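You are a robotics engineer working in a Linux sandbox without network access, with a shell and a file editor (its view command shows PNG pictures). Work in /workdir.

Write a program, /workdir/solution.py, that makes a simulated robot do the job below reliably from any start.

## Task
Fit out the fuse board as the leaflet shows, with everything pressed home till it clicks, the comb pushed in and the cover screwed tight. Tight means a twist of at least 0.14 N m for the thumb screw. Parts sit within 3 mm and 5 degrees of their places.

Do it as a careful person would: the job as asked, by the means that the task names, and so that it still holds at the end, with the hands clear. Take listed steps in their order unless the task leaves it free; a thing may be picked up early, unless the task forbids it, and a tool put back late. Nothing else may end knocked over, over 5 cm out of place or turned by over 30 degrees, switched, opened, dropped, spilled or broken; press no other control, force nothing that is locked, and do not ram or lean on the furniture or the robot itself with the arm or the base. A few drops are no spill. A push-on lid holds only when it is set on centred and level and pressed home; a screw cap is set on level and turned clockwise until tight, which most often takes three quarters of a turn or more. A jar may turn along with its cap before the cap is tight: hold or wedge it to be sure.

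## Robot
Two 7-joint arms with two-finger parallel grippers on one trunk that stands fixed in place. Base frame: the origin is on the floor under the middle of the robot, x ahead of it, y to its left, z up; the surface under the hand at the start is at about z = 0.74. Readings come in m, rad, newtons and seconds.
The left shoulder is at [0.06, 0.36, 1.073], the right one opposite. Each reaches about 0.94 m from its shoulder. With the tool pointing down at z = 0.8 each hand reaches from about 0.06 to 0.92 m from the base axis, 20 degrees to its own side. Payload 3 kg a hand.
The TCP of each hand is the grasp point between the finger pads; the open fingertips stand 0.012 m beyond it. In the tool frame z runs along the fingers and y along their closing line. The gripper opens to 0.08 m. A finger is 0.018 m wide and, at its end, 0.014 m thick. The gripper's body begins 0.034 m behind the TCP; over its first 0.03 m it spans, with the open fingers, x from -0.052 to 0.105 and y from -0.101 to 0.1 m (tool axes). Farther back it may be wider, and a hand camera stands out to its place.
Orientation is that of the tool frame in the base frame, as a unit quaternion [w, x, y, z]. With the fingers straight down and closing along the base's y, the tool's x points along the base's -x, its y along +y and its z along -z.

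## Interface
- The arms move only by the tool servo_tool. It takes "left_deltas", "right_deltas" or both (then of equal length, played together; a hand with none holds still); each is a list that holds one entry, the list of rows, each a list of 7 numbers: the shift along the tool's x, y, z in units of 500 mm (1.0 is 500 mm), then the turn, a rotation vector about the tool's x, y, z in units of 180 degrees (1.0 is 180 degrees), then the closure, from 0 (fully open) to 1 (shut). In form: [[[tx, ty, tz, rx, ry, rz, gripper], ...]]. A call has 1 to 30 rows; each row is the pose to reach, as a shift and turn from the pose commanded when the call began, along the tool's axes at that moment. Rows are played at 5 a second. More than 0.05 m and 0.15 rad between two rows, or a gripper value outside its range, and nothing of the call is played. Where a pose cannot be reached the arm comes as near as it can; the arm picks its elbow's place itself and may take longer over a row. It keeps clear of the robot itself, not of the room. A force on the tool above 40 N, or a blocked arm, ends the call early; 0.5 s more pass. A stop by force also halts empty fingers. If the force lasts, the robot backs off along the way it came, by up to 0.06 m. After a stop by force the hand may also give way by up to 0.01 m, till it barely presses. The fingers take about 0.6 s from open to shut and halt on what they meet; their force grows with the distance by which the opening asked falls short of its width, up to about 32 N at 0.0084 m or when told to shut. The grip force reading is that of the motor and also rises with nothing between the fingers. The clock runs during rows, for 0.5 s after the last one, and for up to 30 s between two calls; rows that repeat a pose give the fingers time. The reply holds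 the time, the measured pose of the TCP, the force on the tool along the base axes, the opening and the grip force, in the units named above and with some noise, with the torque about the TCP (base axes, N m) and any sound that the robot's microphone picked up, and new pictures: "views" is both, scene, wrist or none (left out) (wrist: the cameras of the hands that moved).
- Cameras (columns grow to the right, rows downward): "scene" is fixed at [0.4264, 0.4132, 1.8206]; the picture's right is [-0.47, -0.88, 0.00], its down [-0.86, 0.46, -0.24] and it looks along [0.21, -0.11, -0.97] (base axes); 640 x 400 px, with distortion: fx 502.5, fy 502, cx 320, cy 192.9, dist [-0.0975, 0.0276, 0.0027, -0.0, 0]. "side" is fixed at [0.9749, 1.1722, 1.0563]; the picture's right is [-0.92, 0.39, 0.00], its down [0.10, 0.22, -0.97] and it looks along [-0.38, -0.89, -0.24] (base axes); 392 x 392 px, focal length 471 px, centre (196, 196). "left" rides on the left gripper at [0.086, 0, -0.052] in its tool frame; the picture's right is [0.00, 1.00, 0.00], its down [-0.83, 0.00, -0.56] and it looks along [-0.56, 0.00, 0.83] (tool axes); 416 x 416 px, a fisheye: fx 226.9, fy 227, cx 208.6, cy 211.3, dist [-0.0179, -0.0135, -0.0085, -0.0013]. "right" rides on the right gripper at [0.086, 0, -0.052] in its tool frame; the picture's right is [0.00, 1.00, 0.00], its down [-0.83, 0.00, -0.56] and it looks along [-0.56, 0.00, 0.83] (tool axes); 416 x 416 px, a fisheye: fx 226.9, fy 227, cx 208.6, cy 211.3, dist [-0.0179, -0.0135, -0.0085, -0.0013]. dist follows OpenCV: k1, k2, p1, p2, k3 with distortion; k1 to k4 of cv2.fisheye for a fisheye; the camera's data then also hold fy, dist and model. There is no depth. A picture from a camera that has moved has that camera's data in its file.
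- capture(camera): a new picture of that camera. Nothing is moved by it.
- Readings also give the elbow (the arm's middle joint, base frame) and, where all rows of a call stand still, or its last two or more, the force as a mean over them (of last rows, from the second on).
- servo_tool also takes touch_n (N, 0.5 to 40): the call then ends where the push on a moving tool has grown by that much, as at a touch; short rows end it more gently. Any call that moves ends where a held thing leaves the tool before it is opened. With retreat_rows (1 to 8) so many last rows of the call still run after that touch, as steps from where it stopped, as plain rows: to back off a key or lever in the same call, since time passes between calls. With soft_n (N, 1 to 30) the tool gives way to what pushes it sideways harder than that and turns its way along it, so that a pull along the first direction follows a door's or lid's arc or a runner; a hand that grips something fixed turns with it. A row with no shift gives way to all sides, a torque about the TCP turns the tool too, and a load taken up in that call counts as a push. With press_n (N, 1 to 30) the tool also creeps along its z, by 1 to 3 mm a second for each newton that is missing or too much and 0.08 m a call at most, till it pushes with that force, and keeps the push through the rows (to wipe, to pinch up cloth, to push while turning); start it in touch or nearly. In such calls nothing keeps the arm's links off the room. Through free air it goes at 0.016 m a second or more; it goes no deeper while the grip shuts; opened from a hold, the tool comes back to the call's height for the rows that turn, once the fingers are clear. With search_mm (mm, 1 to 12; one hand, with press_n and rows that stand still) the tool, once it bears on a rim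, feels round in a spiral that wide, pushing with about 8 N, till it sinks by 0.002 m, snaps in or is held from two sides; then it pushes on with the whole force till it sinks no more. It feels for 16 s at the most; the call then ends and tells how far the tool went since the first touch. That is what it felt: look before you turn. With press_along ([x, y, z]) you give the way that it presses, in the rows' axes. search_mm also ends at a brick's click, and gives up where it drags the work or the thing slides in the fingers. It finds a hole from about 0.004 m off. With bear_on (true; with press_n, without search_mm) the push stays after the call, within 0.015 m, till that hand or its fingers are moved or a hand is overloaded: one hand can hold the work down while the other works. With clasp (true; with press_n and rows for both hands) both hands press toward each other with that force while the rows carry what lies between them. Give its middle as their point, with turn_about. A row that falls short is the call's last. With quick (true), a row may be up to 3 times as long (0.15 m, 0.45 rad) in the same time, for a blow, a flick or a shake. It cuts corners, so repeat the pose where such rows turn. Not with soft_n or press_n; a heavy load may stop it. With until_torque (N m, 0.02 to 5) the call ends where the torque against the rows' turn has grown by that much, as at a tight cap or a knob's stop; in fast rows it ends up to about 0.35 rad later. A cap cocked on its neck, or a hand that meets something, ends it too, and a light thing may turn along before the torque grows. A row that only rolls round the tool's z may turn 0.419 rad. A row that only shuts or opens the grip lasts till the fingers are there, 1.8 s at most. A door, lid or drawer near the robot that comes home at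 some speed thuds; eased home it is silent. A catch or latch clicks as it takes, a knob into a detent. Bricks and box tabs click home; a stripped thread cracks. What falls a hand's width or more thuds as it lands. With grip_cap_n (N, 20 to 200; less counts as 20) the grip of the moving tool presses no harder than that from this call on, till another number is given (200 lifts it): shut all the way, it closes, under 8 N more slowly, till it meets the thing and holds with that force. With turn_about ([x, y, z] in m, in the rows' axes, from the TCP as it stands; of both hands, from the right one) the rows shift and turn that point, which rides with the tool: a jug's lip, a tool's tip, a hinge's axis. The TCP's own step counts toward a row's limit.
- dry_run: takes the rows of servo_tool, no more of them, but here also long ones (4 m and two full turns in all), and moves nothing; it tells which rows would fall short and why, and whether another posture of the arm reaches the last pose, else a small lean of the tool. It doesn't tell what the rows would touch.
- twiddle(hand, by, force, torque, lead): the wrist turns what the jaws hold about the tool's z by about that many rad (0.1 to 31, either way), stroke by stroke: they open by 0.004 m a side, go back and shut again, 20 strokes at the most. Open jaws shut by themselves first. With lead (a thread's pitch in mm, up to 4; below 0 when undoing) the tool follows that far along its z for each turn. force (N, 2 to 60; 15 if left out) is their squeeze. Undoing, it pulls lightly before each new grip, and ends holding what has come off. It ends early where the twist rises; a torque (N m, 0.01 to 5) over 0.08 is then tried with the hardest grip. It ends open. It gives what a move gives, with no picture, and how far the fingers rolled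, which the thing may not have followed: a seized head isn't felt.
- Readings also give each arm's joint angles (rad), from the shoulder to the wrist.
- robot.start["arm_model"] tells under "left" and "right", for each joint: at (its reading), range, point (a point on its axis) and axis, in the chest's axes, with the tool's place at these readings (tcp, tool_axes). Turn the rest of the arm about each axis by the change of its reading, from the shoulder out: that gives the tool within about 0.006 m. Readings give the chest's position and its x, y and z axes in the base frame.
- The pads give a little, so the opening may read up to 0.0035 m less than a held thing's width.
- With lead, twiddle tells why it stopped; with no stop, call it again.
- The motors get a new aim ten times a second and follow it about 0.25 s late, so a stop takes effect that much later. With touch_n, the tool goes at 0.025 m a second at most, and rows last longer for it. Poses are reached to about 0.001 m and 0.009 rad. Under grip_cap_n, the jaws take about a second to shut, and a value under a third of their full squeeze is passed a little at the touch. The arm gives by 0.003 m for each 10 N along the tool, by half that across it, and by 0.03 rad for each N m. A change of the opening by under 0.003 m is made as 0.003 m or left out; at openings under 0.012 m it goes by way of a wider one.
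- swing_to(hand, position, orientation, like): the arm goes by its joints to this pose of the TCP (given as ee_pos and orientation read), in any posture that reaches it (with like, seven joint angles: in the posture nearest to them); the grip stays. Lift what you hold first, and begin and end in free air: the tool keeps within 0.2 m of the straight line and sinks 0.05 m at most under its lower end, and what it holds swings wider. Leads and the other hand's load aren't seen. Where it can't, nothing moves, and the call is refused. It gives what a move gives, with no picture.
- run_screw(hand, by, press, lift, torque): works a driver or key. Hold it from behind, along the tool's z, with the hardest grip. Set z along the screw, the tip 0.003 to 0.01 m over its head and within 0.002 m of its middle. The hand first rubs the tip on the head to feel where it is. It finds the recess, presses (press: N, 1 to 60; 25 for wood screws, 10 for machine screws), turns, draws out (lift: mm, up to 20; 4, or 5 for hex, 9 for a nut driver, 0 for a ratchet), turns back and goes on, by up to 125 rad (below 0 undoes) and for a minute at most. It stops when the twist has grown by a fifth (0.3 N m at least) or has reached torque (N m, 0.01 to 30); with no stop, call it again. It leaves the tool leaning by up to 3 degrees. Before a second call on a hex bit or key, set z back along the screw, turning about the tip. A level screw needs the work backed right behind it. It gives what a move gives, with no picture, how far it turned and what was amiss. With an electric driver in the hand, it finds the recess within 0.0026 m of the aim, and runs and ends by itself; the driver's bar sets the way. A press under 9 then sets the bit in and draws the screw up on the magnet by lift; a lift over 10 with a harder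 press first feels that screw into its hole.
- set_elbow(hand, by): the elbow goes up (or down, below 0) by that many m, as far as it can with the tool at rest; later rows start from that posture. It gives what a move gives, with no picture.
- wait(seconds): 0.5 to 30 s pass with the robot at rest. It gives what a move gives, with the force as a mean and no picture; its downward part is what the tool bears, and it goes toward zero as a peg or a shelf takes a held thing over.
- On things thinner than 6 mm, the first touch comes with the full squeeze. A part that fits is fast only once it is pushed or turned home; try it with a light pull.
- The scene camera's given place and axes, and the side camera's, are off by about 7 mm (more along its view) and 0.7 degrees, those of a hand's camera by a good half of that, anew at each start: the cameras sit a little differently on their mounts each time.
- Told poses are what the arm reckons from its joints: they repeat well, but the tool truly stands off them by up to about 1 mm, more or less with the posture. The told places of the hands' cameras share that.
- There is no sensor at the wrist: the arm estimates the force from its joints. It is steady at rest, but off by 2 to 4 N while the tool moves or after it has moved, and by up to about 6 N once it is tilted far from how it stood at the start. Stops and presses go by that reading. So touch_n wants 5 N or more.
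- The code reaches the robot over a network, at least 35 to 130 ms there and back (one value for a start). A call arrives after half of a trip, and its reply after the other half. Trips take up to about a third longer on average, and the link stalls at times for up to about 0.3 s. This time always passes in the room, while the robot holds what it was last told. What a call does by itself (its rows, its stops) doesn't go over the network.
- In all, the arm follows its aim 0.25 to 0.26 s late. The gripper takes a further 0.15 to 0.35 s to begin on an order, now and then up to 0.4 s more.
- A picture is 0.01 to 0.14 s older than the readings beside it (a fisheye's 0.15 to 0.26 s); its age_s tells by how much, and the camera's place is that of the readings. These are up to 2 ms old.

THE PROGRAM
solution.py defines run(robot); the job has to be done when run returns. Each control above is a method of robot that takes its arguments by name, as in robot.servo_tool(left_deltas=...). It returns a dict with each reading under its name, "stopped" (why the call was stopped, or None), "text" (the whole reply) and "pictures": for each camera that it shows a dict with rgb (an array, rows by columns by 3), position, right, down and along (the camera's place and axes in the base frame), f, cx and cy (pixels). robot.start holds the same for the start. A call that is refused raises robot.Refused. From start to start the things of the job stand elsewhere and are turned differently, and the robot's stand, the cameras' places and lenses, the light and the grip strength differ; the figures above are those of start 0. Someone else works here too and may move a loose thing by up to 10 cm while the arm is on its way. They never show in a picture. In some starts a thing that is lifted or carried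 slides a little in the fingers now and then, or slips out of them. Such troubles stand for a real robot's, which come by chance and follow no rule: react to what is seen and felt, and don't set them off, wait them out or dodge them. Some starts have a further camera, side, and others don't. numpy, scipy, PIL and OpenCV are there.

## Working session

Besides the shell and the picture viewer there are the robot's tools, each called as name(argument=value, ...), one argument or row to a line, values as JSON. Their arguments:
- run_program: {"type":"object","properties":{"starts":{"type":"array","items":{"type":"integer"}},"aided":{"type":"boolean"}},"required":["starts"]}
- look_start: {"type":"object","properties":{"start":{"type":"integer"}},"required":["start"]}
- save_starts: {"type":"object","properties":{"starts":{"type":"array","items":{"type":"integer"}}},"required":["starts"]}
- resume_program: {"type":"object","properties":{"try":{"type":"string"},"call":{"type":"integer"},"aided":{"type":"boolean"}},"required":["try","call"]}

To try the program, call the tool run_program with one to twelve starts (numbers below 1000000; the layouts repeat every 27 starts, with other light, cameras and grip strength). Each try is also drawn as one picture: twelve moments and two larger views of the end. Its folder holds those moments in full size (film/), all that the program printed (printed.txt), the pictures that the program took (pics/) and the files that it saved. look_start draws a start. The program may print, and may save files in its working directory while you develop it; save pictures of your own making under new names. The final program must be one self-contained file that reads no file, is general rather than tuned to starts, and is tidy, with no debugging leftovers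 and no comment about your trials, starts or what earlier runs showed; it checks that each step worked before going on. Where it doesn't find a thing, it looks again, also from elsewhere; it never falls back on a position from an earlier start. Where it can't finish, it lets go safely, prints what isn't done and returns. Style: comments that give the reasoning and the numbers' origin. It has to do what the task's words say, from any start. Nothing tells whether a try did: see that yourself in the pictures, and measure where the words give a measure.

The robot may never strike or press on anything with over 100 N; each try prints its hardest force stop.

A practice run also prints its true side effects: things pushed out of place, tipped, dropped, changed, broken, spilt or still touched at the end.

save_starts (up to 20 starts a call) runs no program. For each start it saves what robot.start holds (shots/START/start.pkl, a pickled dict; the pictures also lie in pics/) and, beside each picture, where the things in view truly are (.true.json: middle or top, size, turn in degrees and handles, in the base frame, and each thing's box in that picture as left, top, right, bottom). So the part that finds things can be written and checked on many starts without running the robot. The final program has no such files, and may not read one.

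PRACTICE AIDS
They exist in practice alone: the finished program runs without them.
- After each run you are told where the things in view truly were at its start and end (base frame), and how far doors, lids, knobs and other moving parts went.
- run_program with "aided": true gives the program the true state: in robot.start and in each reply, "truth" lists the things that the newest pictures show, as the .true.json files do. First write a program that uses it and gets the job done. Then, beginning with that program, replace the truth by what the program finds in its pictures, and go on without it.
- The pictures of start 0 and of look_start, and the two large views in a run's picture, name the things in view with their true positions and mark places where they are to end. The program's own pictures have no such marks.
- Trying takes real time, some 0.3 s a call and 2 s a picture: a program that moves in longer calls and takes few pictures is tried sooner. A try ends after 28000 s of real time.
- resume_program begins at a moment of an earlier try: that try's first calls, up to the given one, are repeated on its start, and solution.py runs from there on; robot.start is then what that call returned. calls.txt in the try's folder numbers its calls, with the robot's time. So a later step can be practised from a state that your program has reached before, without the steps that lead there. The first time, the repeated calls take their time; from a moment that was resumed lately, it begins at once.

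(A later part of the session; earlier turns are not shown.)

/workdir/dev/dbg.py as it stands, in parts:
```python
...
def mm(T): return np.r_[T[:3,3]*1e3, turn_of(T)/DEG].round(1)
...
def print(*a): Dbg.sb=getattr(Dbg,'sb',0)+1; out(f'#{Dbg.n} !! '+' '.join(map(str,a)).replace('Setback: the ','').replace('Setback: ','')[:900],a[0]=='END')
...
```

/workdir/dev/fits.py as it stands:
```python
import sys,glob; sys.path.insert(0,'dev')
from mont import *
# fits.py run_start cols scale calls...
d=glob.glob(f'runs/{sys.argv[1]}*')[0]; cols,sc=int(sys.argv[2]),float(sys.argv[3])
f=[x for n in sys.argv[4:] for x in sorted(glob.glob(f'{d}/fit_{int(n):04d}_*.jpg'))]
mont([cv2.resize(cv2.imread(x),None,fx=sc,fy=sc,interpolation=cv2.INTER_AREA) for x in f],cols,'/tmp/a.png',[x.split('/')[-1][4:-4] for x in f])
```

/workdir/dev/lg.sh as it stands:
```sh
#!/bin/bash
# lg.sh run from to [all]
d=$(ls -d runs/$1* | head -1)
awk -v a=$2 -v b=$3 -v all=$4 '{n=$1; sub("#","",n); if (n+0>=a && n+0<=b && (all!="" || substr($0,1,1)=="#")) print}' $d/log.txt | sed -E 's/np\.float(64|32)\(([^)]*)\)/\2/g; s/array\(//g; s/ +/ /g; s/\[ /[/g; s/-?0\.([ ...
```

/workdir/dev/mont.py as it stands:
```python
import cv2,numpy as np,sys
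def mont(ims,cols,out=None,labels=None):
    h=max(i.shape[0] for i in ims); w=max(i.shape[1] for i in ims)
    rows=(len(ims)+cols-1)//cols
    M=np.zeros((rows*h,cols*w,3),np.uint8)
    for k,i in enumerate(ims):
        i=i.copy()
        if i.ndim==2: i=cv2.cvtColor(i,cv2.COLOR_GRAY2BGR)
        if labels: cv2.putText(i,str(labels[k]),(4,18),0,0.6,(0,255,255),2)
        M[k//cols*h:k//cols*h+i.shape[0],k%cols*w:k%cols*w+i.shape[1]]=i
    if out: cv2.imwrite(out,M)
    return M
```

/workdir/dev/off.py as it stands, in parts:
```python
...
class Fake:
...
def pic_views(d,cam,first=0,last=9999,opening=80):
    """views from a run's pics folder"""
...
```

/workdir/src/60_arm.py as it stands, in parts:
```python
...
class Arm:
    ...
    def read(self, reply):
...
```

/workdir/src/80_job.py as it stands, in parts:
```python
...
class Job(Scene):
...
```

```bash
cd /workdir && dev/lg.sh 023_start5 315 337 | grep 'box\|seek' ; W=330 dev/lg.sh 023_start19 362 376 all | cut -c1-200; python dev/fits.py 023_start5 4 0.5 320 331 337; cp /tmp/a.png /tmp/b.png; python dev/fits.py 023_start19 4 0.5 364 375 381 382 383; python -c "
import cv2,numpy as np
a,b=cv2.imread('/tmp/b.png'),cv2.imread('/tmp/a.png'); w=max(a.shape[1],b.shape[1]); cv2.imwrite('/tmp/a.png',np.vstack([np.pad(x,((0,0),(0,w-x.shape[1]),(0,0))) for x in (a,b)]))"
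```

```text
#315 measure box m1.04 e0.56 [-0.3 -0.3 0 0 0 0 ]
#317 measure box m1.02 e0.52 [0.1 0.1 0 0 0 0 ]
#331 measure box m1.41 e0.6 [-4.8 3.9 0 0 0 1.2]
#337 review box m1.34
#337 seek blanking plug 11 found=[(0.55, [623.9, 162.9, 765.8, -84.1, 37.7, -37.7]), (0.59, [752.0, 386.9, 832.5, 157.6, -75.2, 6.7]), (0.73, [762.3, 401.6, 816.8, 64.1, 
 362 servo l t657 touch_n=8 p[621.2 201.1 827.8] f[-1.6 0.5 0 ] o44.3 
 363 servo l t658 touch_n=6 p[621.2 201.2 824.9] f[-0.6 1.1 1. ] o44.3 ['row 1 : TOUCH;']
#363 lowered proud=3.78 entry=[0 0 1. 0 0 180] at=[0.5 0.4 3.8 0.1 0.2 -179.8]
#364 hold blanking plug 11 m1.11 e0.66 drift=0.56 [-0.9 0.1 0.5 -0.1 0.6 -0.1]
 365 servo l t665 press_n=8 search_mm=2.5 p[619.8 195.2 819.9] f[-2.1 1. 7.6] o44.3 ['the left tool went since the first touch: [-0.0016, -0.0059, -0.0052]', 'row 2 : it sank and bears again, or is he
#365 felt proud=-1.21 at=[5.5 3.9 -1.2 -0.2 0.1 -179.8]
 366 servo l t668 press_n=2 p[620.1 195.1 819.9] f[-1.3 2.7 1.8] o44.3 
 367 servo l t670 press_n=30 p[621.2 194.3 819.6] f[-5.1 2.8 25.5] o44.3 
 368 servo l t687 press_n=8 search_mm=2 p[622.3 195.2 819.6] f[-1. 1.4 7.7] o44.3 ['the left tool went since the first touch: [0.0009, 0.0004, 0.0003]']
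 369 servo l t689 press_n=30 p[622.1 196. 819.3] f[-3.4 2.8 26.4] o44.3 
#369 pressed clicked=False
 370 servo l t691 press_n=2 p[621.2 195.3 821.8] f[1.6 -0.5 6.2] o44.3 
 371 servo l t693 p[621.1 195.2 822.2] f[1.3 0.8 0.8] o50.2 
 372 servo l t694 p[619.7 195.6 848.1] f[-0.4 0.7 -0.8] o50.2 
 373 servo l t699 p[619.3 197.7 847.7] f[-1.4 3.8 -1.4] o10.3 
 374 servo l t702 p[617.5 198.7 847. ] f[-1.2 1. 0.3] o10.3 
#375 measure box m1.3 e0.54 [-0.6 1.9 0 0 0 1.1]
#375 measure blanking plug 11 m0.89 e0.49 [-3.8 -0.3 0 0 0 1.7]
#375 confirm blanking plug 11 offset=[3.8 0.3 1. 0 0 1.7]
#375 !! blanking plug 11 is not in its place
 376 servo l t704 p[651.9 218.2 900.3] f[-0.5 0.7 -0.1] o10.3 
```

View /tmp/a.png

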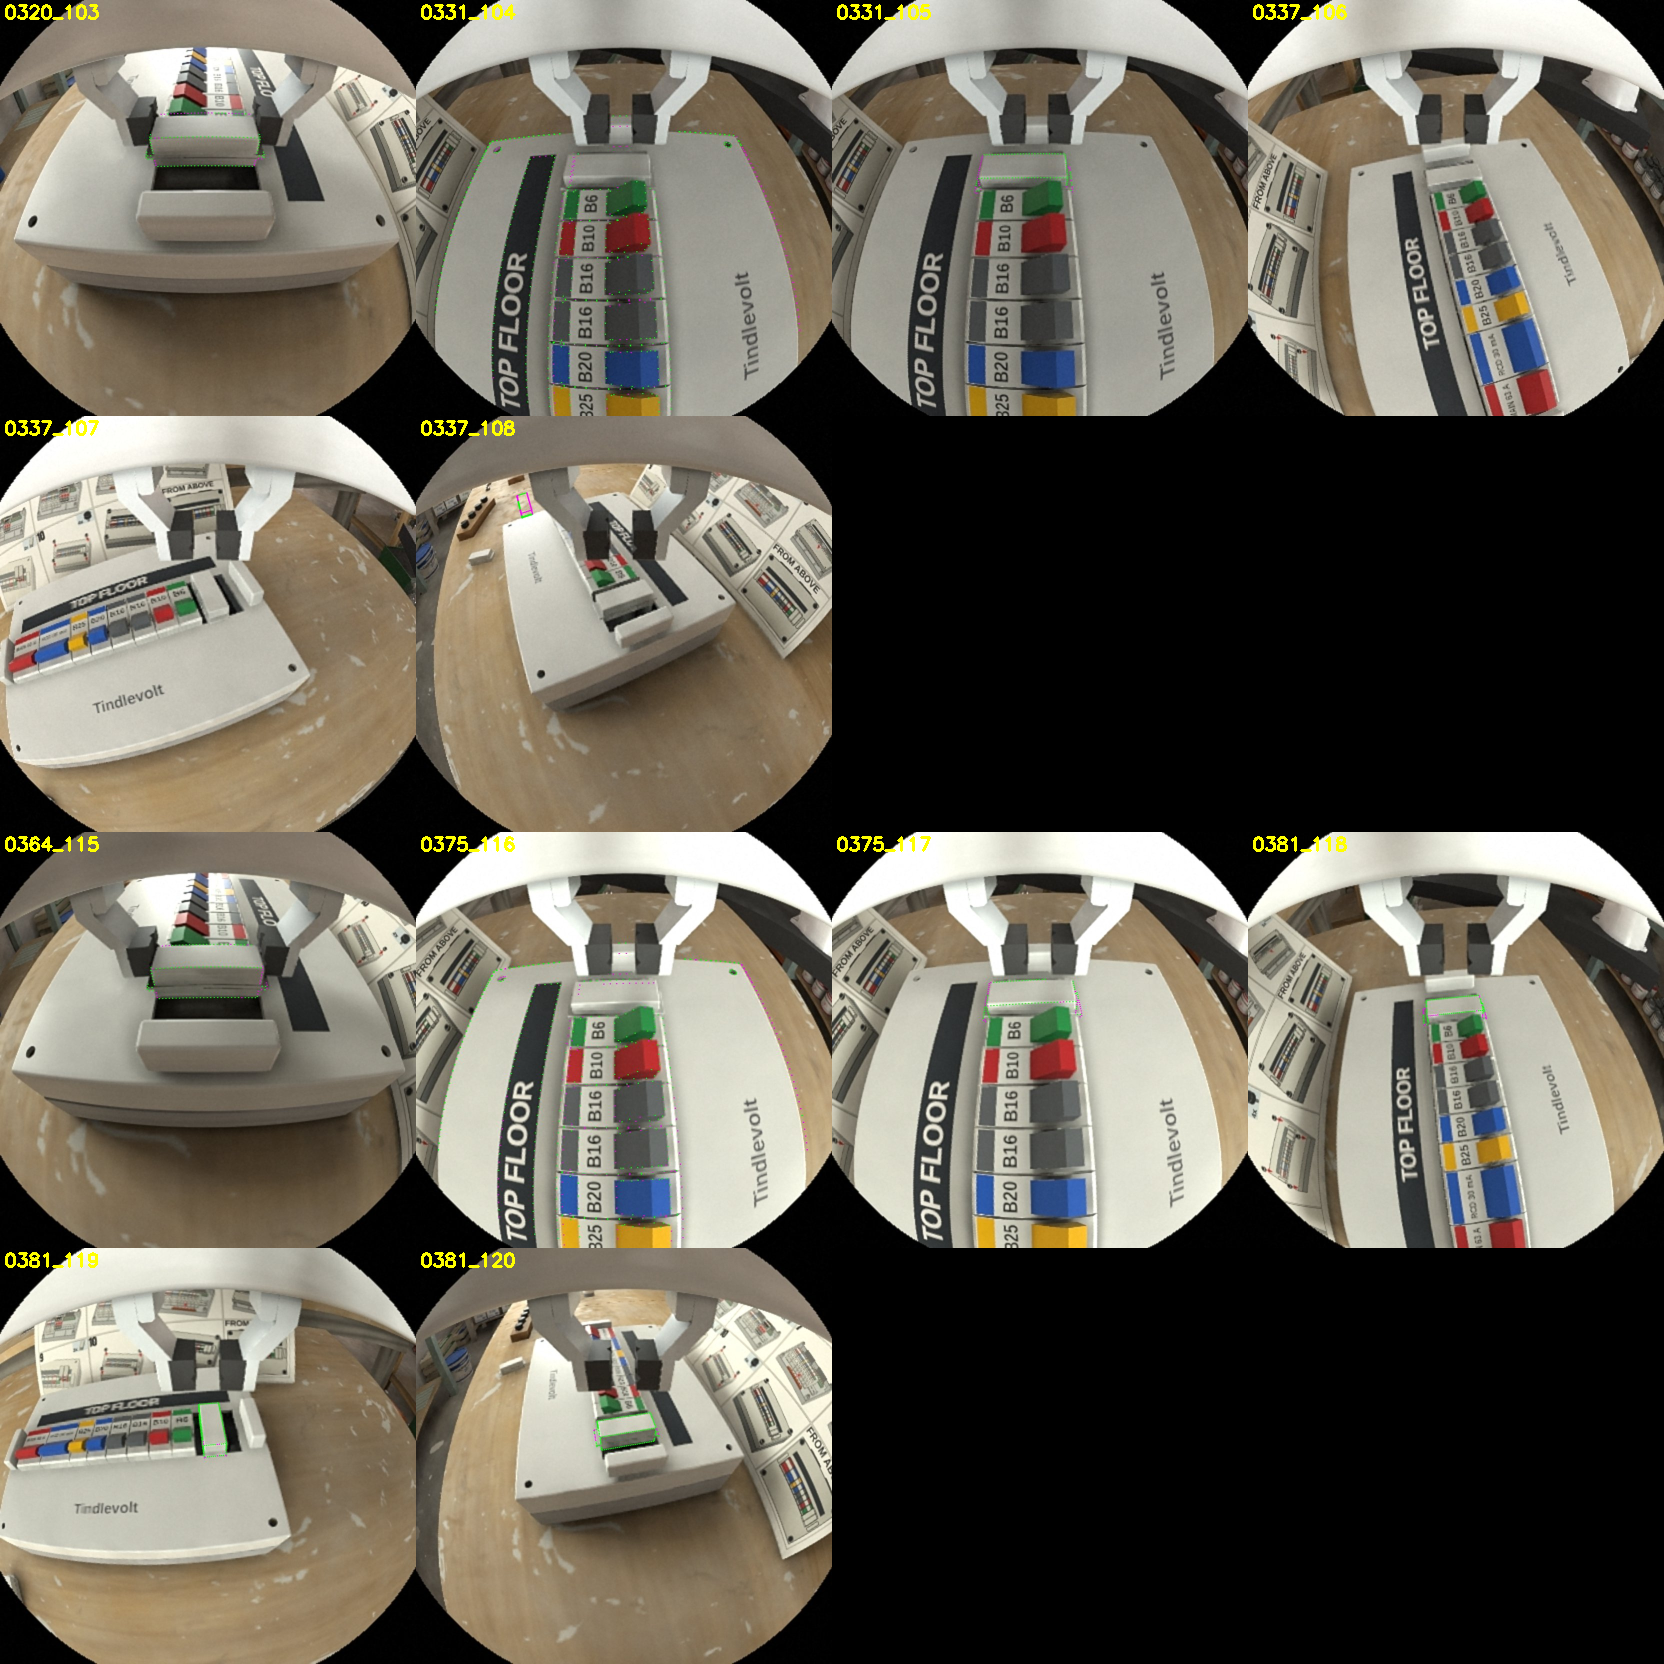

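```bash
cd /workdir && grep -h '!!  job' runs/023_start6/log.txt | sed 's/ | /\n/g' | tail -12 | cut -c1-150; W=260 dev/lg.sh 023_start6 355 370 | grep -v 'review '; echo; W=200 dev/lg.sh 023_start9 36 215 | grep -v 'review \|measure box'
```

```text
  File "solution.py", line 1544, in find_again
    self.review(last)
    ~~~~~~~~~~~^^^^^^
  File "solution.py", line 1530, in review
    merit, T = self.seek(search, thing, point)
               ~~~~~~~~~^^^^^^^^^^^^^^^^^^^^^^
  File "solution.py", line 1501, in seek
    found.append(search.find(shape, thing.lies, self.on_bench, levels))
                 ~~~~~~~~~~~^^^^^^^^^^^^^^^^^^^^^^^^^^^^^^^^^^^^^^^^^^
  File "solution.py", line 908, in find
    if max(f[0] for f in found) < 1:
       ~~~^^^^^^^^^^^^^^^^^^^^^ |
#362 measure box m1.36 e0.59 [0.7 -1.3 0 0 0 -0.1]
#362 plan thumb screw 1 hold=(1.1, [1.7, 1. , 32.1, 173.9, 46.6, 0 ]), 34, None)
#364 measure thumb screw 1 m0.2 e0.06 [0.4 0 0 0 0 1.6]
#364 !! thumb screw 1 is not where it was
#370 !! job.stand_clear() | ~~~~~~~~^^ | File "solution.py", line 1743, in work | self.attempt(self.step, part) | ~~~~~~~~~~~~^^^^^^^^^^^^^^^^^ | File "solution.py", line 1756, in attempt | step(*arguments) | ~~~~^^^^^^^^^^^^ | File "solution.py", line 1768, i
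#370 !! END ['thumb screw 1'] real 649 setbacks 3

#36 found rack m0.81 at=[811.8 590.7 740 0 0 -157.3]
#36 found cover m1.49 at=[905.3 456.2 740 0 0 -135.2]
#36 found main switch m1.08 at=[557.2 -21.6 740 0 0 -148.3]
#36 found residual current switch m1.45 at=[598.4 51.8 740 0 0 -140.2]
#36 found yellow breaker 5 m1.17 at=[409.8 73.5 740 0 0 -142.2]
#36 found blue breaker 6 m1.42 at=[531.1 180.3 740 0 0 -136.6]
#36 found red breaker 9 m1.25 at=[493.8 58.4 740 0 0 -138.2]
#36 found green breaker 10 m1.27 at=[516.5 -68.4 740 0 0 -134.2]
#36 found comb m1.29 at=[553.9 329.6 740 0 0 -123.6]
#36 found neutral bar m1.0 at=[423.8 310.7 740 0 0 40.5]
#36 found earth bar m1.03 at=[355.7 168.7 740 0 0 -149.9]
#36 found left entry plate m1.65 at=[698.8 408.7 740 0 0 -139.1]
#36 found right entry plate m1.22 at=[537.7 391.3 740 0 0 44.2]
#36 found grey breaker 7 m1.46 at=[332.3 36.6 740 0 0 -117.9]
#36 found grey breaker 8 m1.14 at=[479.9 137.6 740 0 0 -132.1]
#36 found blanking plug 11 m1.32 at=[673.5 463.1 740 0 0 65. ]
#36 found blanking plug 12 m1.22 at=[729.2 494.2 740 0 0 34.9]
#36 plan neutral bar hold=(2.6, [0, 0, 16., 180, 0, 0]), 26, None)
#38 measure neutral bar m1.27 e0.74 [0.8 0.3 0 0 0 0.2]
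#40 measure neutral bar m1.36 e0.78 [-0.4 -0.1 0 0 0 0 ]
#42 gripped opening=11.2 width=12.0 off=[0.2 0.4 0 0 0.4 -0.1]
#46 hold neutral bar m1.32 e0.71 drift=3.27 [0.6 -0.5 -2.3 0.2 -0.5 -0.1]
#46 !! neutral bar has slid in the fingers
#49 hold neutral bar m1.79 e0.87 drift=1.99 [-0.1 0.6 0.8 0.4 0.7 0.2]
#50 set down neutral bar at=[628.9 417. 742.3 0 0.1 95.4]
#52 plan neutral bar hold=(2.6, [0, 0, 16., 180, 0, 0]), 26, None)
#54 measure neutral bar m1.27 e0.74 [-0.4 -0.4 0 0 0 -0.3]
#56 measure neutral bar m1.36 e0.79 [-0.3 -0.2 0 0 0 0.1]
#58 gripped opening=11.2 width=12.0 off=[0.3 0.1 0.1 0.1 -0.6 0.1]
#62 hold neutral bar m1.33 e0.73 drift=3.32 [0.2 -0.7 -1.8 0.1 -0.3 0 ]
#62 !! neutral bar has slid in the fingers
#65 hold neutral bar m1.72 e0.83 drift=3.03 [0.6 0.4 1.5 0.2 1.4 0 ]
#65 !! neutral bar has slid in the fingers
#68 hold neutral bar m1.3 e0.7 drift=0.98 [-0.5 -0.2 -0.3 0 -1.3 0.1]
#70 hold neutral bar m1.06 e0.57 drift=1.18 [0.4 -0.3 -1. 0 -0.3 0.1]
#72 lowered proud=2.78 entry=[0 -0.1 2.6 11. 0 0 ] at=[0.5 0 4.1 11.3 -0.2 -0.1]
#73 hold neutral bar m1.0 e0.55 drift=1.26 [0 -0.2 -0.6 -0.4 0.9 0.1]
#74 felt proud=-0.08 at=[3. -1.2 1.2 10.5 0.1 -1.6]
#75 !! neutral bar did not go in
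#78 hold neutral bar m1.2 e0.62 drift=1.65 [-0.8 -0.5 -0.1 -0.7 -1.3 0 ]
#80 hold neutral bar m1.06 e0.55 drift=2.15 [0.5 -0.5 -1.9 -0.5 -1.6 0.1]
#82 lowered proud=2.77 entry=[0 -0.1 2.6 11. 0 0 ] at=[-0.3 -0.3 4.1 10.7 0.3 0 ]
#83 hold neutral bar m0.91 e0.5 drift=1.88 [-0.1 -0.2 -1.3 -0.6 -1.3 0.1]
#84 felt proud=0.2 at=[2. 3.1 1.4 10 0.3 0.4]
#85 !! neutral bar did not go in
#89 hold neutral bar m1.67 e0.83 drift=0.99 [0.3 -0.2 -1.1 -0.6 -1.3 0.2]
#91 hold neutral bar m1.62 e0.82 drift=1.17 [-0.1 0.1 -0.7 -0.6 -1.4 0.3]
#93 hold neutral bar m1.49 e0.69 drift=1.37 [-1. -0.1 0 -0.7 -0.9 0 ]
#93 seek box found=[(1.23, [715.7, 234.8, 740.0, -0.0, 0.0, -138.2])]
#96 hold neutral bar m1.74 e0.87 drift=1.26 [-0.1 0 -1. -0.5 -1.3 0 ]
#97 set down neutral bar at=[628.9 416.1 741.1 0 0 95.5]
#99 plan neutral bar hold=(2.6, [0, 0, 16., 180, 0, 0]), 26, None)
#101 measure neutral bar m1.29 e0.74 [-0.2 -0.1 0 0 0 -0.4]
#103 measure neutral bar m1.38 e0.79 [-0.2 0.1 0 0 0 0.2]
#105 gripped opening=11.2 width=12.0 off=[-0.8 0 0.2 0.1 0.1 -0.2]
#107 !! part has slipped out of the fingers
#113 seek neutral bar found=[(1.61, [640.1, 414.7, 746.0, -75.0, 59.6, -59.6]), (1.56, [640.3, 414.7, 745.1, -71.8, 56.8, -61.4])]
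#113 plan neutral bar hold=(13.0, [0 , -7.5, 11.2, -90 , 0 , 0 ]), 36, None)
#115 measure neutral bar m1.43 e0.55 [-0.3 0 0.4 0 -0.2 0 ]
#117 measure neutral bar m1.2 e0.49 [0.1 0 -0.1 0 0 0 ]
#119 gripped opening=23.1 width=22.5 off=[-0.4 -0.5 0.2 -0.1 0.1 0.3]
#123 hold neutral bar m1.7 e0.76 drift=1.4 [1.9 -0.2 -2.5 -0.2 1.3 0.5]
#124 set down neutral bar at=[640.6 417. 746. -66.4 -73.3 73.5]
#126 plan neutral bar hold=(13.0, [0 , -7.5, 11.2, -90 , 0 , 0 ]), 36, None)
#128 measure neutral bar m1.43 e0.66 [0 0 0.6 0 0.1 0 ]
#130 measure neutral bar m1.4 e0.64 [-0.2 0 0 0 0.1 0 ]
#132 gripped opening=23.1 width=22.5 off=[0 0.2 0.1 0 0 -0.4]
#134 !! part has slipped out of the fingers
#141 seek neutral bar found=[(1.66, [651.1, 419.0, 746.0, -67.5, -72.0, 72.0]), (1.6, [651.1, 419.2, 747.0, -69.2, -73.5, 70.9])]
#141 plan neutral bar hold=(13.0, [0 , -7.5, 11.2, 0 , 127.3, 127.3]), 36, None)
#143 measure neutral bar m1.52 e0.68 [0.8 0 -0.5 0 -0.2 0 ]
#145 measure neutral bar m1.37 e0.65 [-0.2 0 -0.1 0 0.1 0 ]
#147 gripped opening=23.1 width=22.5 off=[-0.4 1. 0.4 0 -0.2 0.2]
#150 hold neutral bar m1.23 e0.58 drift=1.69 [1.4 -0.2 -2.2 -0.3 0.3 -0.2]
#151 set down neutral bar at=[640.9 417.5 746.1 -66.6 -73.4 73.2]
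#153 plan neutral bar hold=(13.0, [0 , -7.5, 11.2, -90 , 0 , 0 ]), 36, None)
#156 measure neutral bar m1.39 e0.64 [-0.8 0 0.6 0 -0.3 0 ]
#158 measure neutral bar m1.33 e0.59 [0.3 0 -0.3 0 0.3 0 ]
#160 gripped opening=23.1 width=22.5 off=[0.2 0.2 -0.1 -0.3 0 0.1]
#163 hold neutral bar m1.66 e0.73 drift=1.02 [2.9 -0.1 -2.8 -0.2 1.6 0.1]
#164 set down neutral bar at=[641.1 417.6 748.4 -66.7 -73.3 73.5]
#166 plan neutral bar hold=(13.0, [0 , -7.5, 11.2, -90 , 0 , 0 ]), 36, None)
#168 measure neutral bar m1.47 e0.66 [0.4 0 0.6 0 -0.1 0 ]
#170 measure neutral bar m1.4 e0.64 [-0.1 0 -0.1 0 0.1 0 ]
#172 gripped opening=23.1 width=22.5 off=[-0.2 -0.6 0.1 0.2 -0.3 0.3]
#175 hold neutral bar m1.74 e0.76 drift=1.25 [2.4 -0.3 -2.2 -0.2 1.1 0.5]
#176 set down neutral bar at=[639.9 417.8 746.3 -66.2 -73.6 73.4]
#178 plan neutral bar hold=(13.0, [0 , -7.5, 11.2, -90 , 0 , 0 ]), 36, None)
#180 measure neutral bar m1.47 e0.66 [0 0 0.9 0 0.3 0 ]
#182 measure neutral bar m1.37 e0.63 [0 0 -0.4 0 0 0 ]
#184 gripped opening=23.1 width=22.5 off=[0 0.3 0.5 0.1 -0.4 -0.1]
#187 hold neutral bar m1.71 e0.76 drift=0.84 [2.5 -0.1 -2.2 -0.1 1.1 0.1]
#188 set down neutral bar at=[640.2 417.6 746.2 -66.2 -73.3 73.3]
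#190 plan neutral bar hold=(13.0, [0 , -7.5, 11.2, -90 , 0 , 0 ]), 36, None)
#192 measure neutral bar m1.42 e0.65 [0.1 0 0.4 0 -0.1 0 ]
#194 measure neutral bar m1.39 e0.65 [0 0 -0.2 0 0 0 ]
#196 gripped opening=23.1 width=22.5 off=[0 0 -0.3 0 0.2 0 ]
#199 hold neutral bar m1.7 e0.77 drift=1.09 [2.6 0.2 -2.8 -0.1 1.2 0.2]
#200 set down neutral bar at=[641.1 417.7 745.9 -66.8 -73.4 73.4]
#202 plan neutral bar hold=(13.0, [0 , -7.5, 11.2, -90 , 0 , 0 ]), 36, None)
#204 measure neutral bar m1.47 e0.67 [-0.3 0 0.4 0 0 0 ]
#206 measure neutral bar m1.4 e0.65 [0.2 0 0.1 0 -0.1 0 ]
#208 gripped opening=23.1 width=22.5 off=[-0.5 0.6 -0.4 0.1 0.3 0 ]
#211 hold neutral bar m1.7 e0.74 drift=1.96 [1.6 0 -2.8 -0.1 1.7 0.2]
#212 set down neutral bar at=[640.8 417.6 745.9 -66.5 -73.3 73.3]
#215 !! END ['neutral bar'] real 375 setbacks 7
```

```bash
cd /workdir && dev/lg.sh 023_start6 36 36 | grep rack; dev/lg.sh 023_start21 232 272 | grep -v 'review \|measure box'; W=250 dev/lg.sh 023_start21 234 237 all | grep -v '^#'; python dev/fits.py 023_start21 4 0.5 264; cp /tmp/a.png /tmp/b.png; python dev/fits.py 023_start6 4 0.5 364; python -c "
import cv2,numpy as np
a,b=cv2.imread('/tmp/b.png'),cv2.imread('/tmp/a.png'); w=max(a.shape[1],b.shape[1]); cv2.imwrite('/tmp/a.png',np.vstack([np.pad(x,((0,0),(0,w-x.shape[1]),(0,0))) for x in (a,b)]))"
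```

```text
#36 found rack m0.37 at=[138.1 105. 740 0 0 98.7]
#233 gripped opening=44.7 width=44.85 off=[0.3 -0.3 -0.5 0 -0.1 -0.2]
#236 !! part has slipped out of the fingers
#243 seek grey breaker 7 found=[(0.57, [674.5, 228.7, 781.0, -64.3, -76.5, 76.5]), (1.02, [652.5, 176.4, 764.6, -62.1, -63.6, -61.7]), (1.28, [651.7, 176.6, 763.9, -61.0,
#243 plan grey breaker 7 hold=(0.7, [3.5, 0 , 62.4, 180 , 0 , 0 ]), 59, None)
#245 measure grey breaker 7 m0.98 e0.69 [-0.1 1. 0 0 0 0.4]
#247 measure grey breaker 7 m0.91 e0.65 [0 -0.1 0 0 0 0 ]
#249 gripped opening=44.7 width=44.85 off=[0.2 -0.2 0.2 0 -0.1 0.2]
#252 hold grey breaker 7 m1.09 e0.62 drift=0.72 [1. 0 -0.2 0 -0.3 0.4]
#253 !! grey breaker 7 did not go in
#256 hold grey breaker 7 m1.19 e0.62 drift=0.79 [0.7 0 0.1 0 -0.3 0.4]
#258 hold grey breaker 7 m1.11 e0.7 drift=0.3 [0.5 0 -0.3 0.1 -0.4 0.3]
#260 lowered proud=0.66 entry=[0 0 1.5 0 0 0 ] at=[-0.2 0.8 0.8 -0.2 0.1 0.1]
#261 pressed clicked=True
#264 HOME grey breaker 7 
#264 STATE 9 real=493.14
#264 plan grey breaker 8 hold=None
#264 !! grey breaker 8 cannot be gripped where it seems to be
#271 seek grey breaker 8 found=[(0.55, [661.9, 218.9, 781.0, 63.1, -78.1, -78.1]), (0.57, [662.9, 216.2, 776.2, -16.0, -83.7, 6.7]), (1.35, [622.0, 201.7, 796.0, -133.8, 
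#271 plan grey breaker 8 hold=None
#271 !! grey breaker 8 cannot be gripped where it seems to be
 234 servo l t450 p[360.2 60.4 897.8] f[0.1 -0.3 -2. ] o44.7 
 235 servo l t453 p[689.7 215.4 898. ] f[-0.1 -0.3 -0.5] o5.1 ['heard: thud', 'row 11 : the held thing left the tool; the commanded pose is now the measured one']
 236 servo l t454 p[689.2 215.8 897.8] f[0.4 -0.1 0.5] o0.0 
 237 servo l t459 p[713.8 235.1 899.5] f[-0.6 0.3 0.6] o0.0 Traceback (most recent call last):
  File "/workdir/dev/fits.py", line 6, in <module>
    mont([cv2.resize(cv2.imread(x),None,fx=sc,fy=sc,interpolation=cv2.INTER_AREA) for x in f],cols,'/tmp/a.png',[x.split('/')[-1][4:-4] for x in f])
    ~~~~^^^^^^^^^^^^^^^^^^^^^^^^^^^^^^^^^^^^^^^^^^^^^^^^^^^^^^^^^^^^^^^^^^^^^^^^^^^^^^^^^^^^^^^^^^^^^^^^^^^^^^^^^^^^^^^^^^^^^^^^^^^^^^^^^^^^^^^^^^^^
  File "/workdir/dev/mont.py", line 3, in mont
    h=max(i.shape[0] for i in ims); w=max(i.shape[1] for i in ims)
ValueError: max() iterable argument is empty
```

View /tmp/a.png

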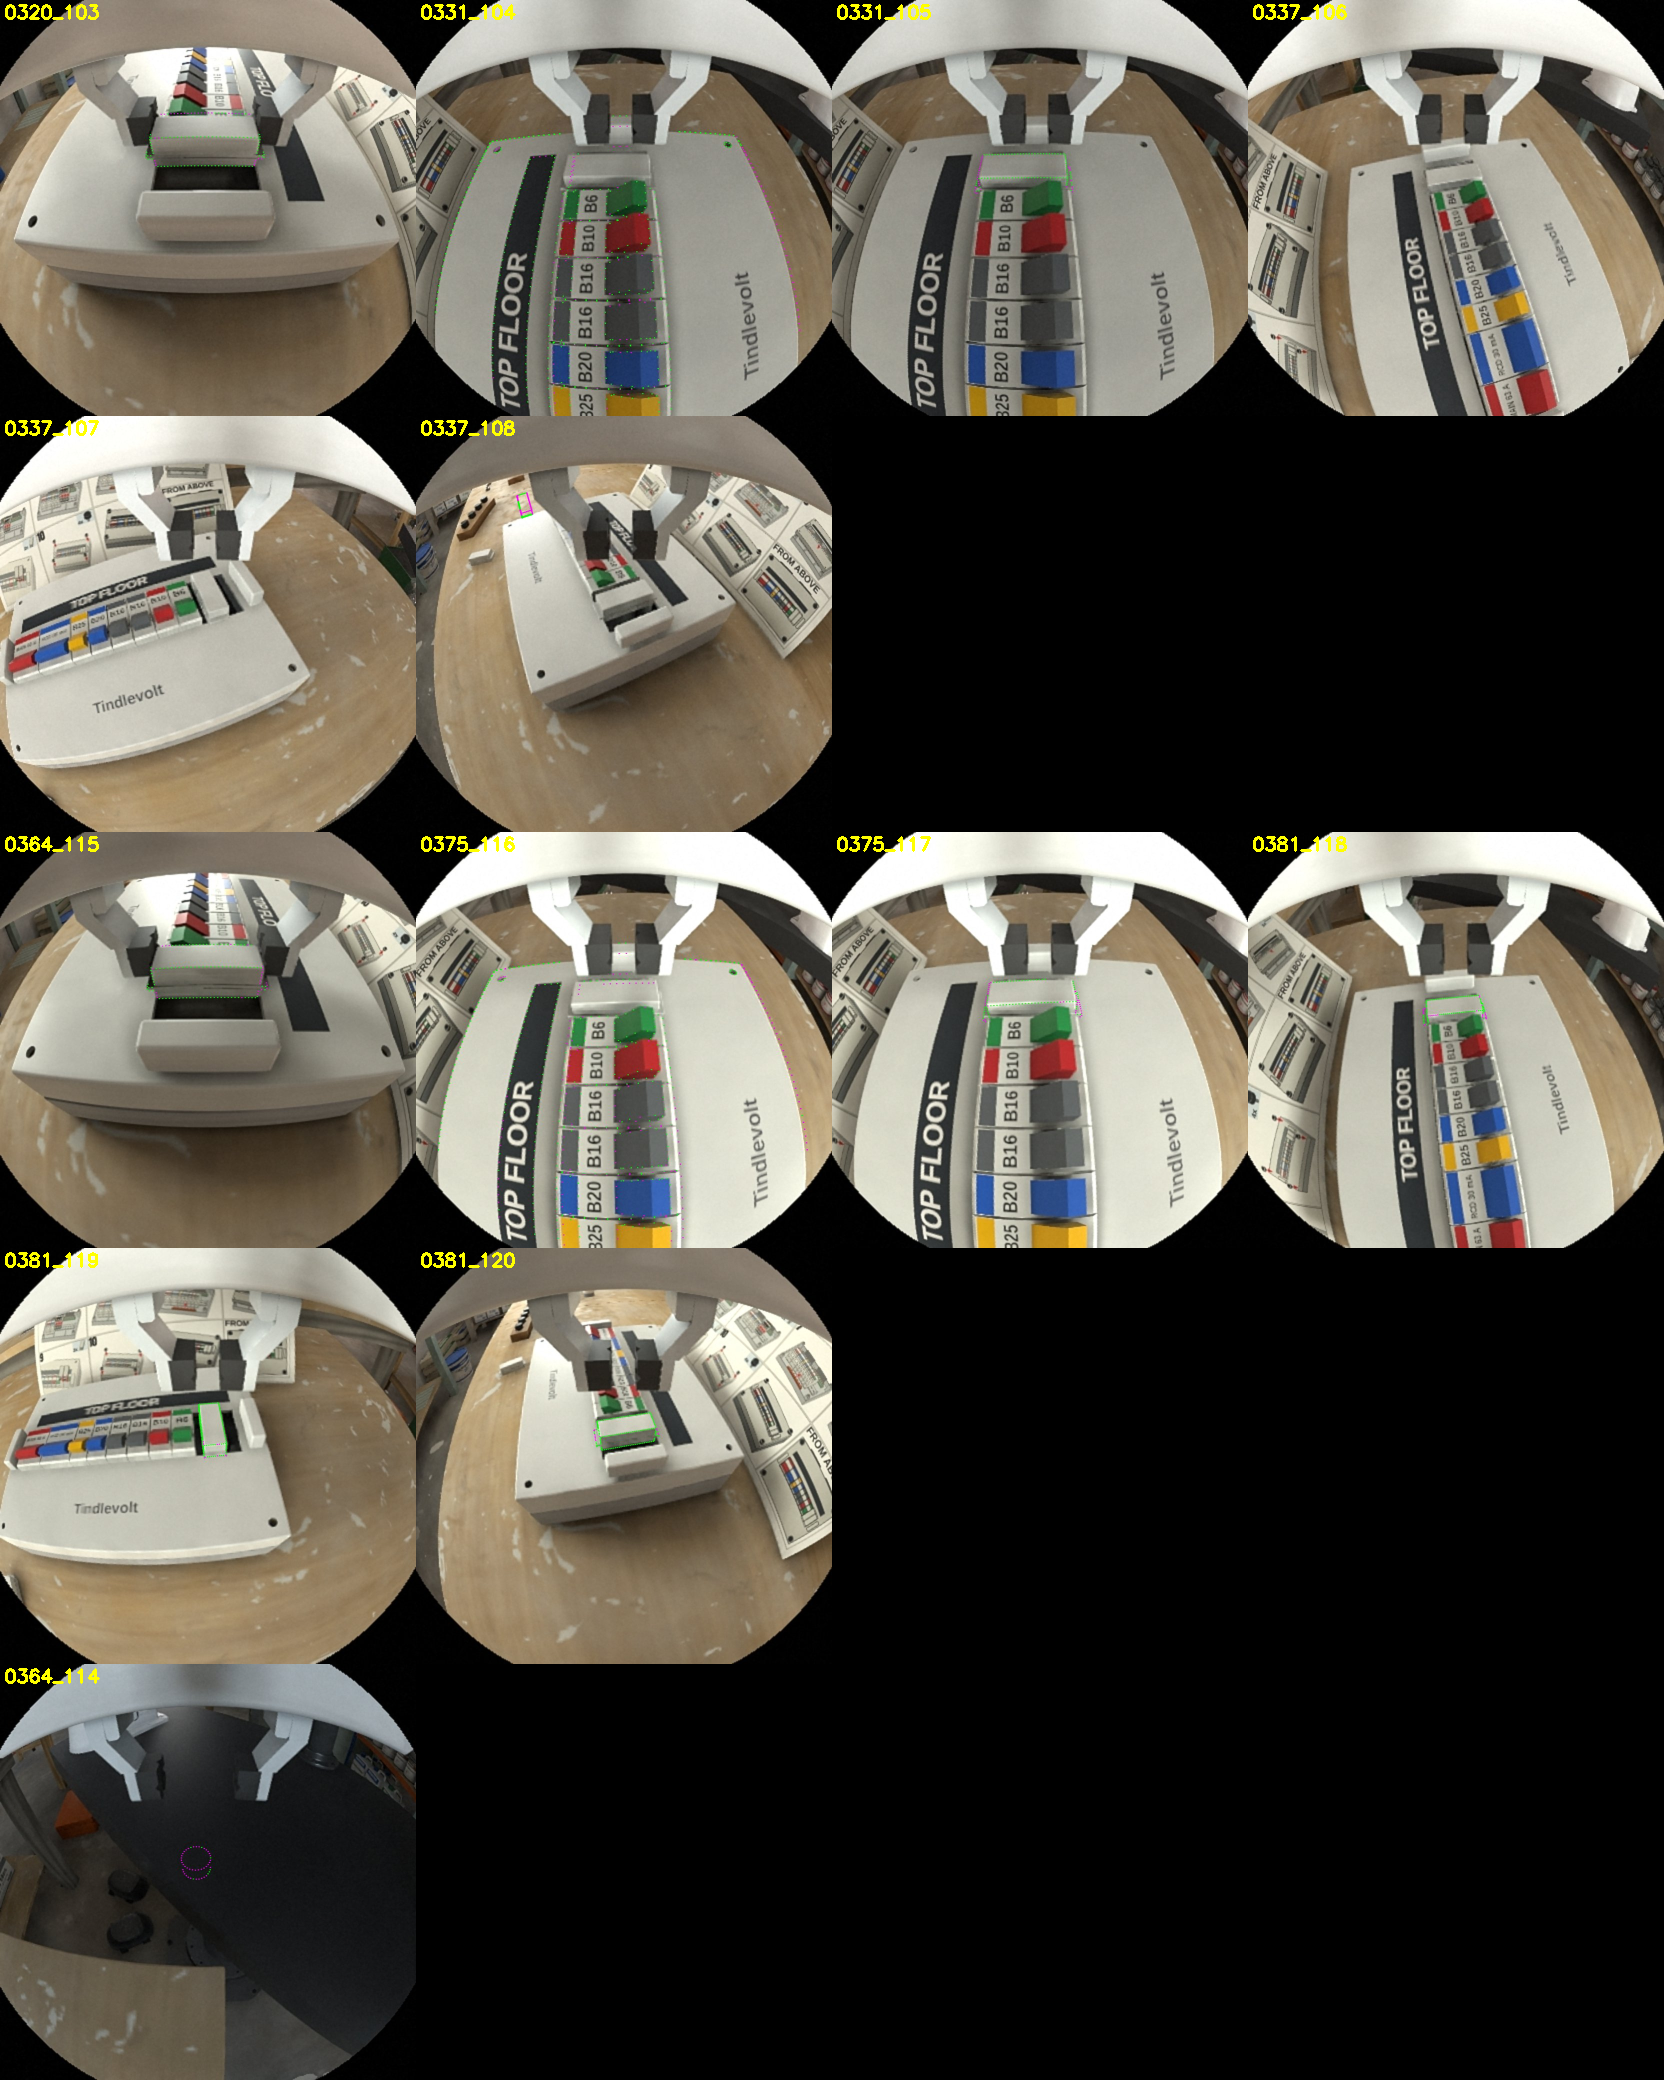

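```bash
cd /workdir && cat > dev/s2.py <<'EOF'
# replay the survey on a run's pictures
exec(open('dev/off.py').read())
def survey(d,show=None):
    job=Job(Fake()); V=pic_views(d,job.camera,1,60)
    V=[v for v in V if v.told[2,3]>0.87]
    hi=V[:8]; cl=V[8:16]
    for arm in (job.arm,job.helper): arm.move=lambda *a,**k:None
    job.overview=lambda turn: hi
    job.look_from=lambda tools,count=99: cl
    job.survey()
    return job,V
if __name__=='__main__':
    VERBOSE=True; ims=[]
    for d in sys.argv[1:]:
        job,V=survey(glob.glob(f'runs/{d}')[0]); b=job.bench
        print(mm(b.frame),b.halves*1e3)
EOF
python dev/s2.py 023_start6 | grep -v 'breaker\|switch'; W=300 dev/lg.sh 023_start21 243 243 | grep seek | cut -c100-;  W=400 dev/lg.sh 023_start21 271 271 | grep seek | cut -c130-; python - <<'EOF'
import cv2,glob,numpy as np
f=sorted(glob.glob('/workdir/runs/023_start21/fit_0271_*.jpg'))
cv2.imwrite('/tmp/a.png',np.hstack([cv2.resize(cv2.imread(x),None,fx=.45,fy=.45,interpolation=cv2.INTER_AREA) for x in f]))
EOF
```

```text
#0 survey merits=[1.17, 1.45]
#0 measure box merit=1.41 edges=0.59 moved=[ 0.1  0.1  0.  -0.   0.  -0. ]
#0 found rack merit=0.37 at=[138.1 105.  740.   -0.   -0.   98.7]
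#0 found cover merit=1.51 at=[ 902.5  487.1  740.    -0.     0.  -135.6]
#0 found comb merit=1.41 at=[ 532.4  332.5  740.    -0.     0.  -130.1]
#0 found neutral bar merit=1.05 at=[ 428.7  306.3  740.     0.     0.  -133.8]
#0 found earth bar merit=1.11 at=[ 291.   149.2  740.     0.     0.  -114.7]
#0 found left entry plate merit=1.43 at=[ 647.7  436.1  740.    -0.    -0.  -109.1]
#0 found right entry plate merit=1.39 at=[628.  495.3 740.   -0.   -0.   58.6]
#0 found blanking plug 11 merit=1.46 at=[ 723.3  511.3  740.     0.    -0.  -134.9]
#0 found blanking plug 12 merit=1.3 at=[ 689.3  477.7  740.     0.     0.  -134.8]
[923.9 404.2 740.1   0.    0.   45. ] [740. 315.]
76.4, 764.6, -62.1, -63.6, -61.7]), (1.28, [651.7, 176.6, 763.9, -61.0, -58.4, -63.1]), (1.28, [651.6, 176.6, 763.9, -61.1, -58.0, -63.0])]
]), (1.35, [622.0, 201.7, 796.0, -133.8, -49.7, -58.3]), (1.35, [622.0, 201.7, 796.0, -133.8, -49.7, -58.3])]
```

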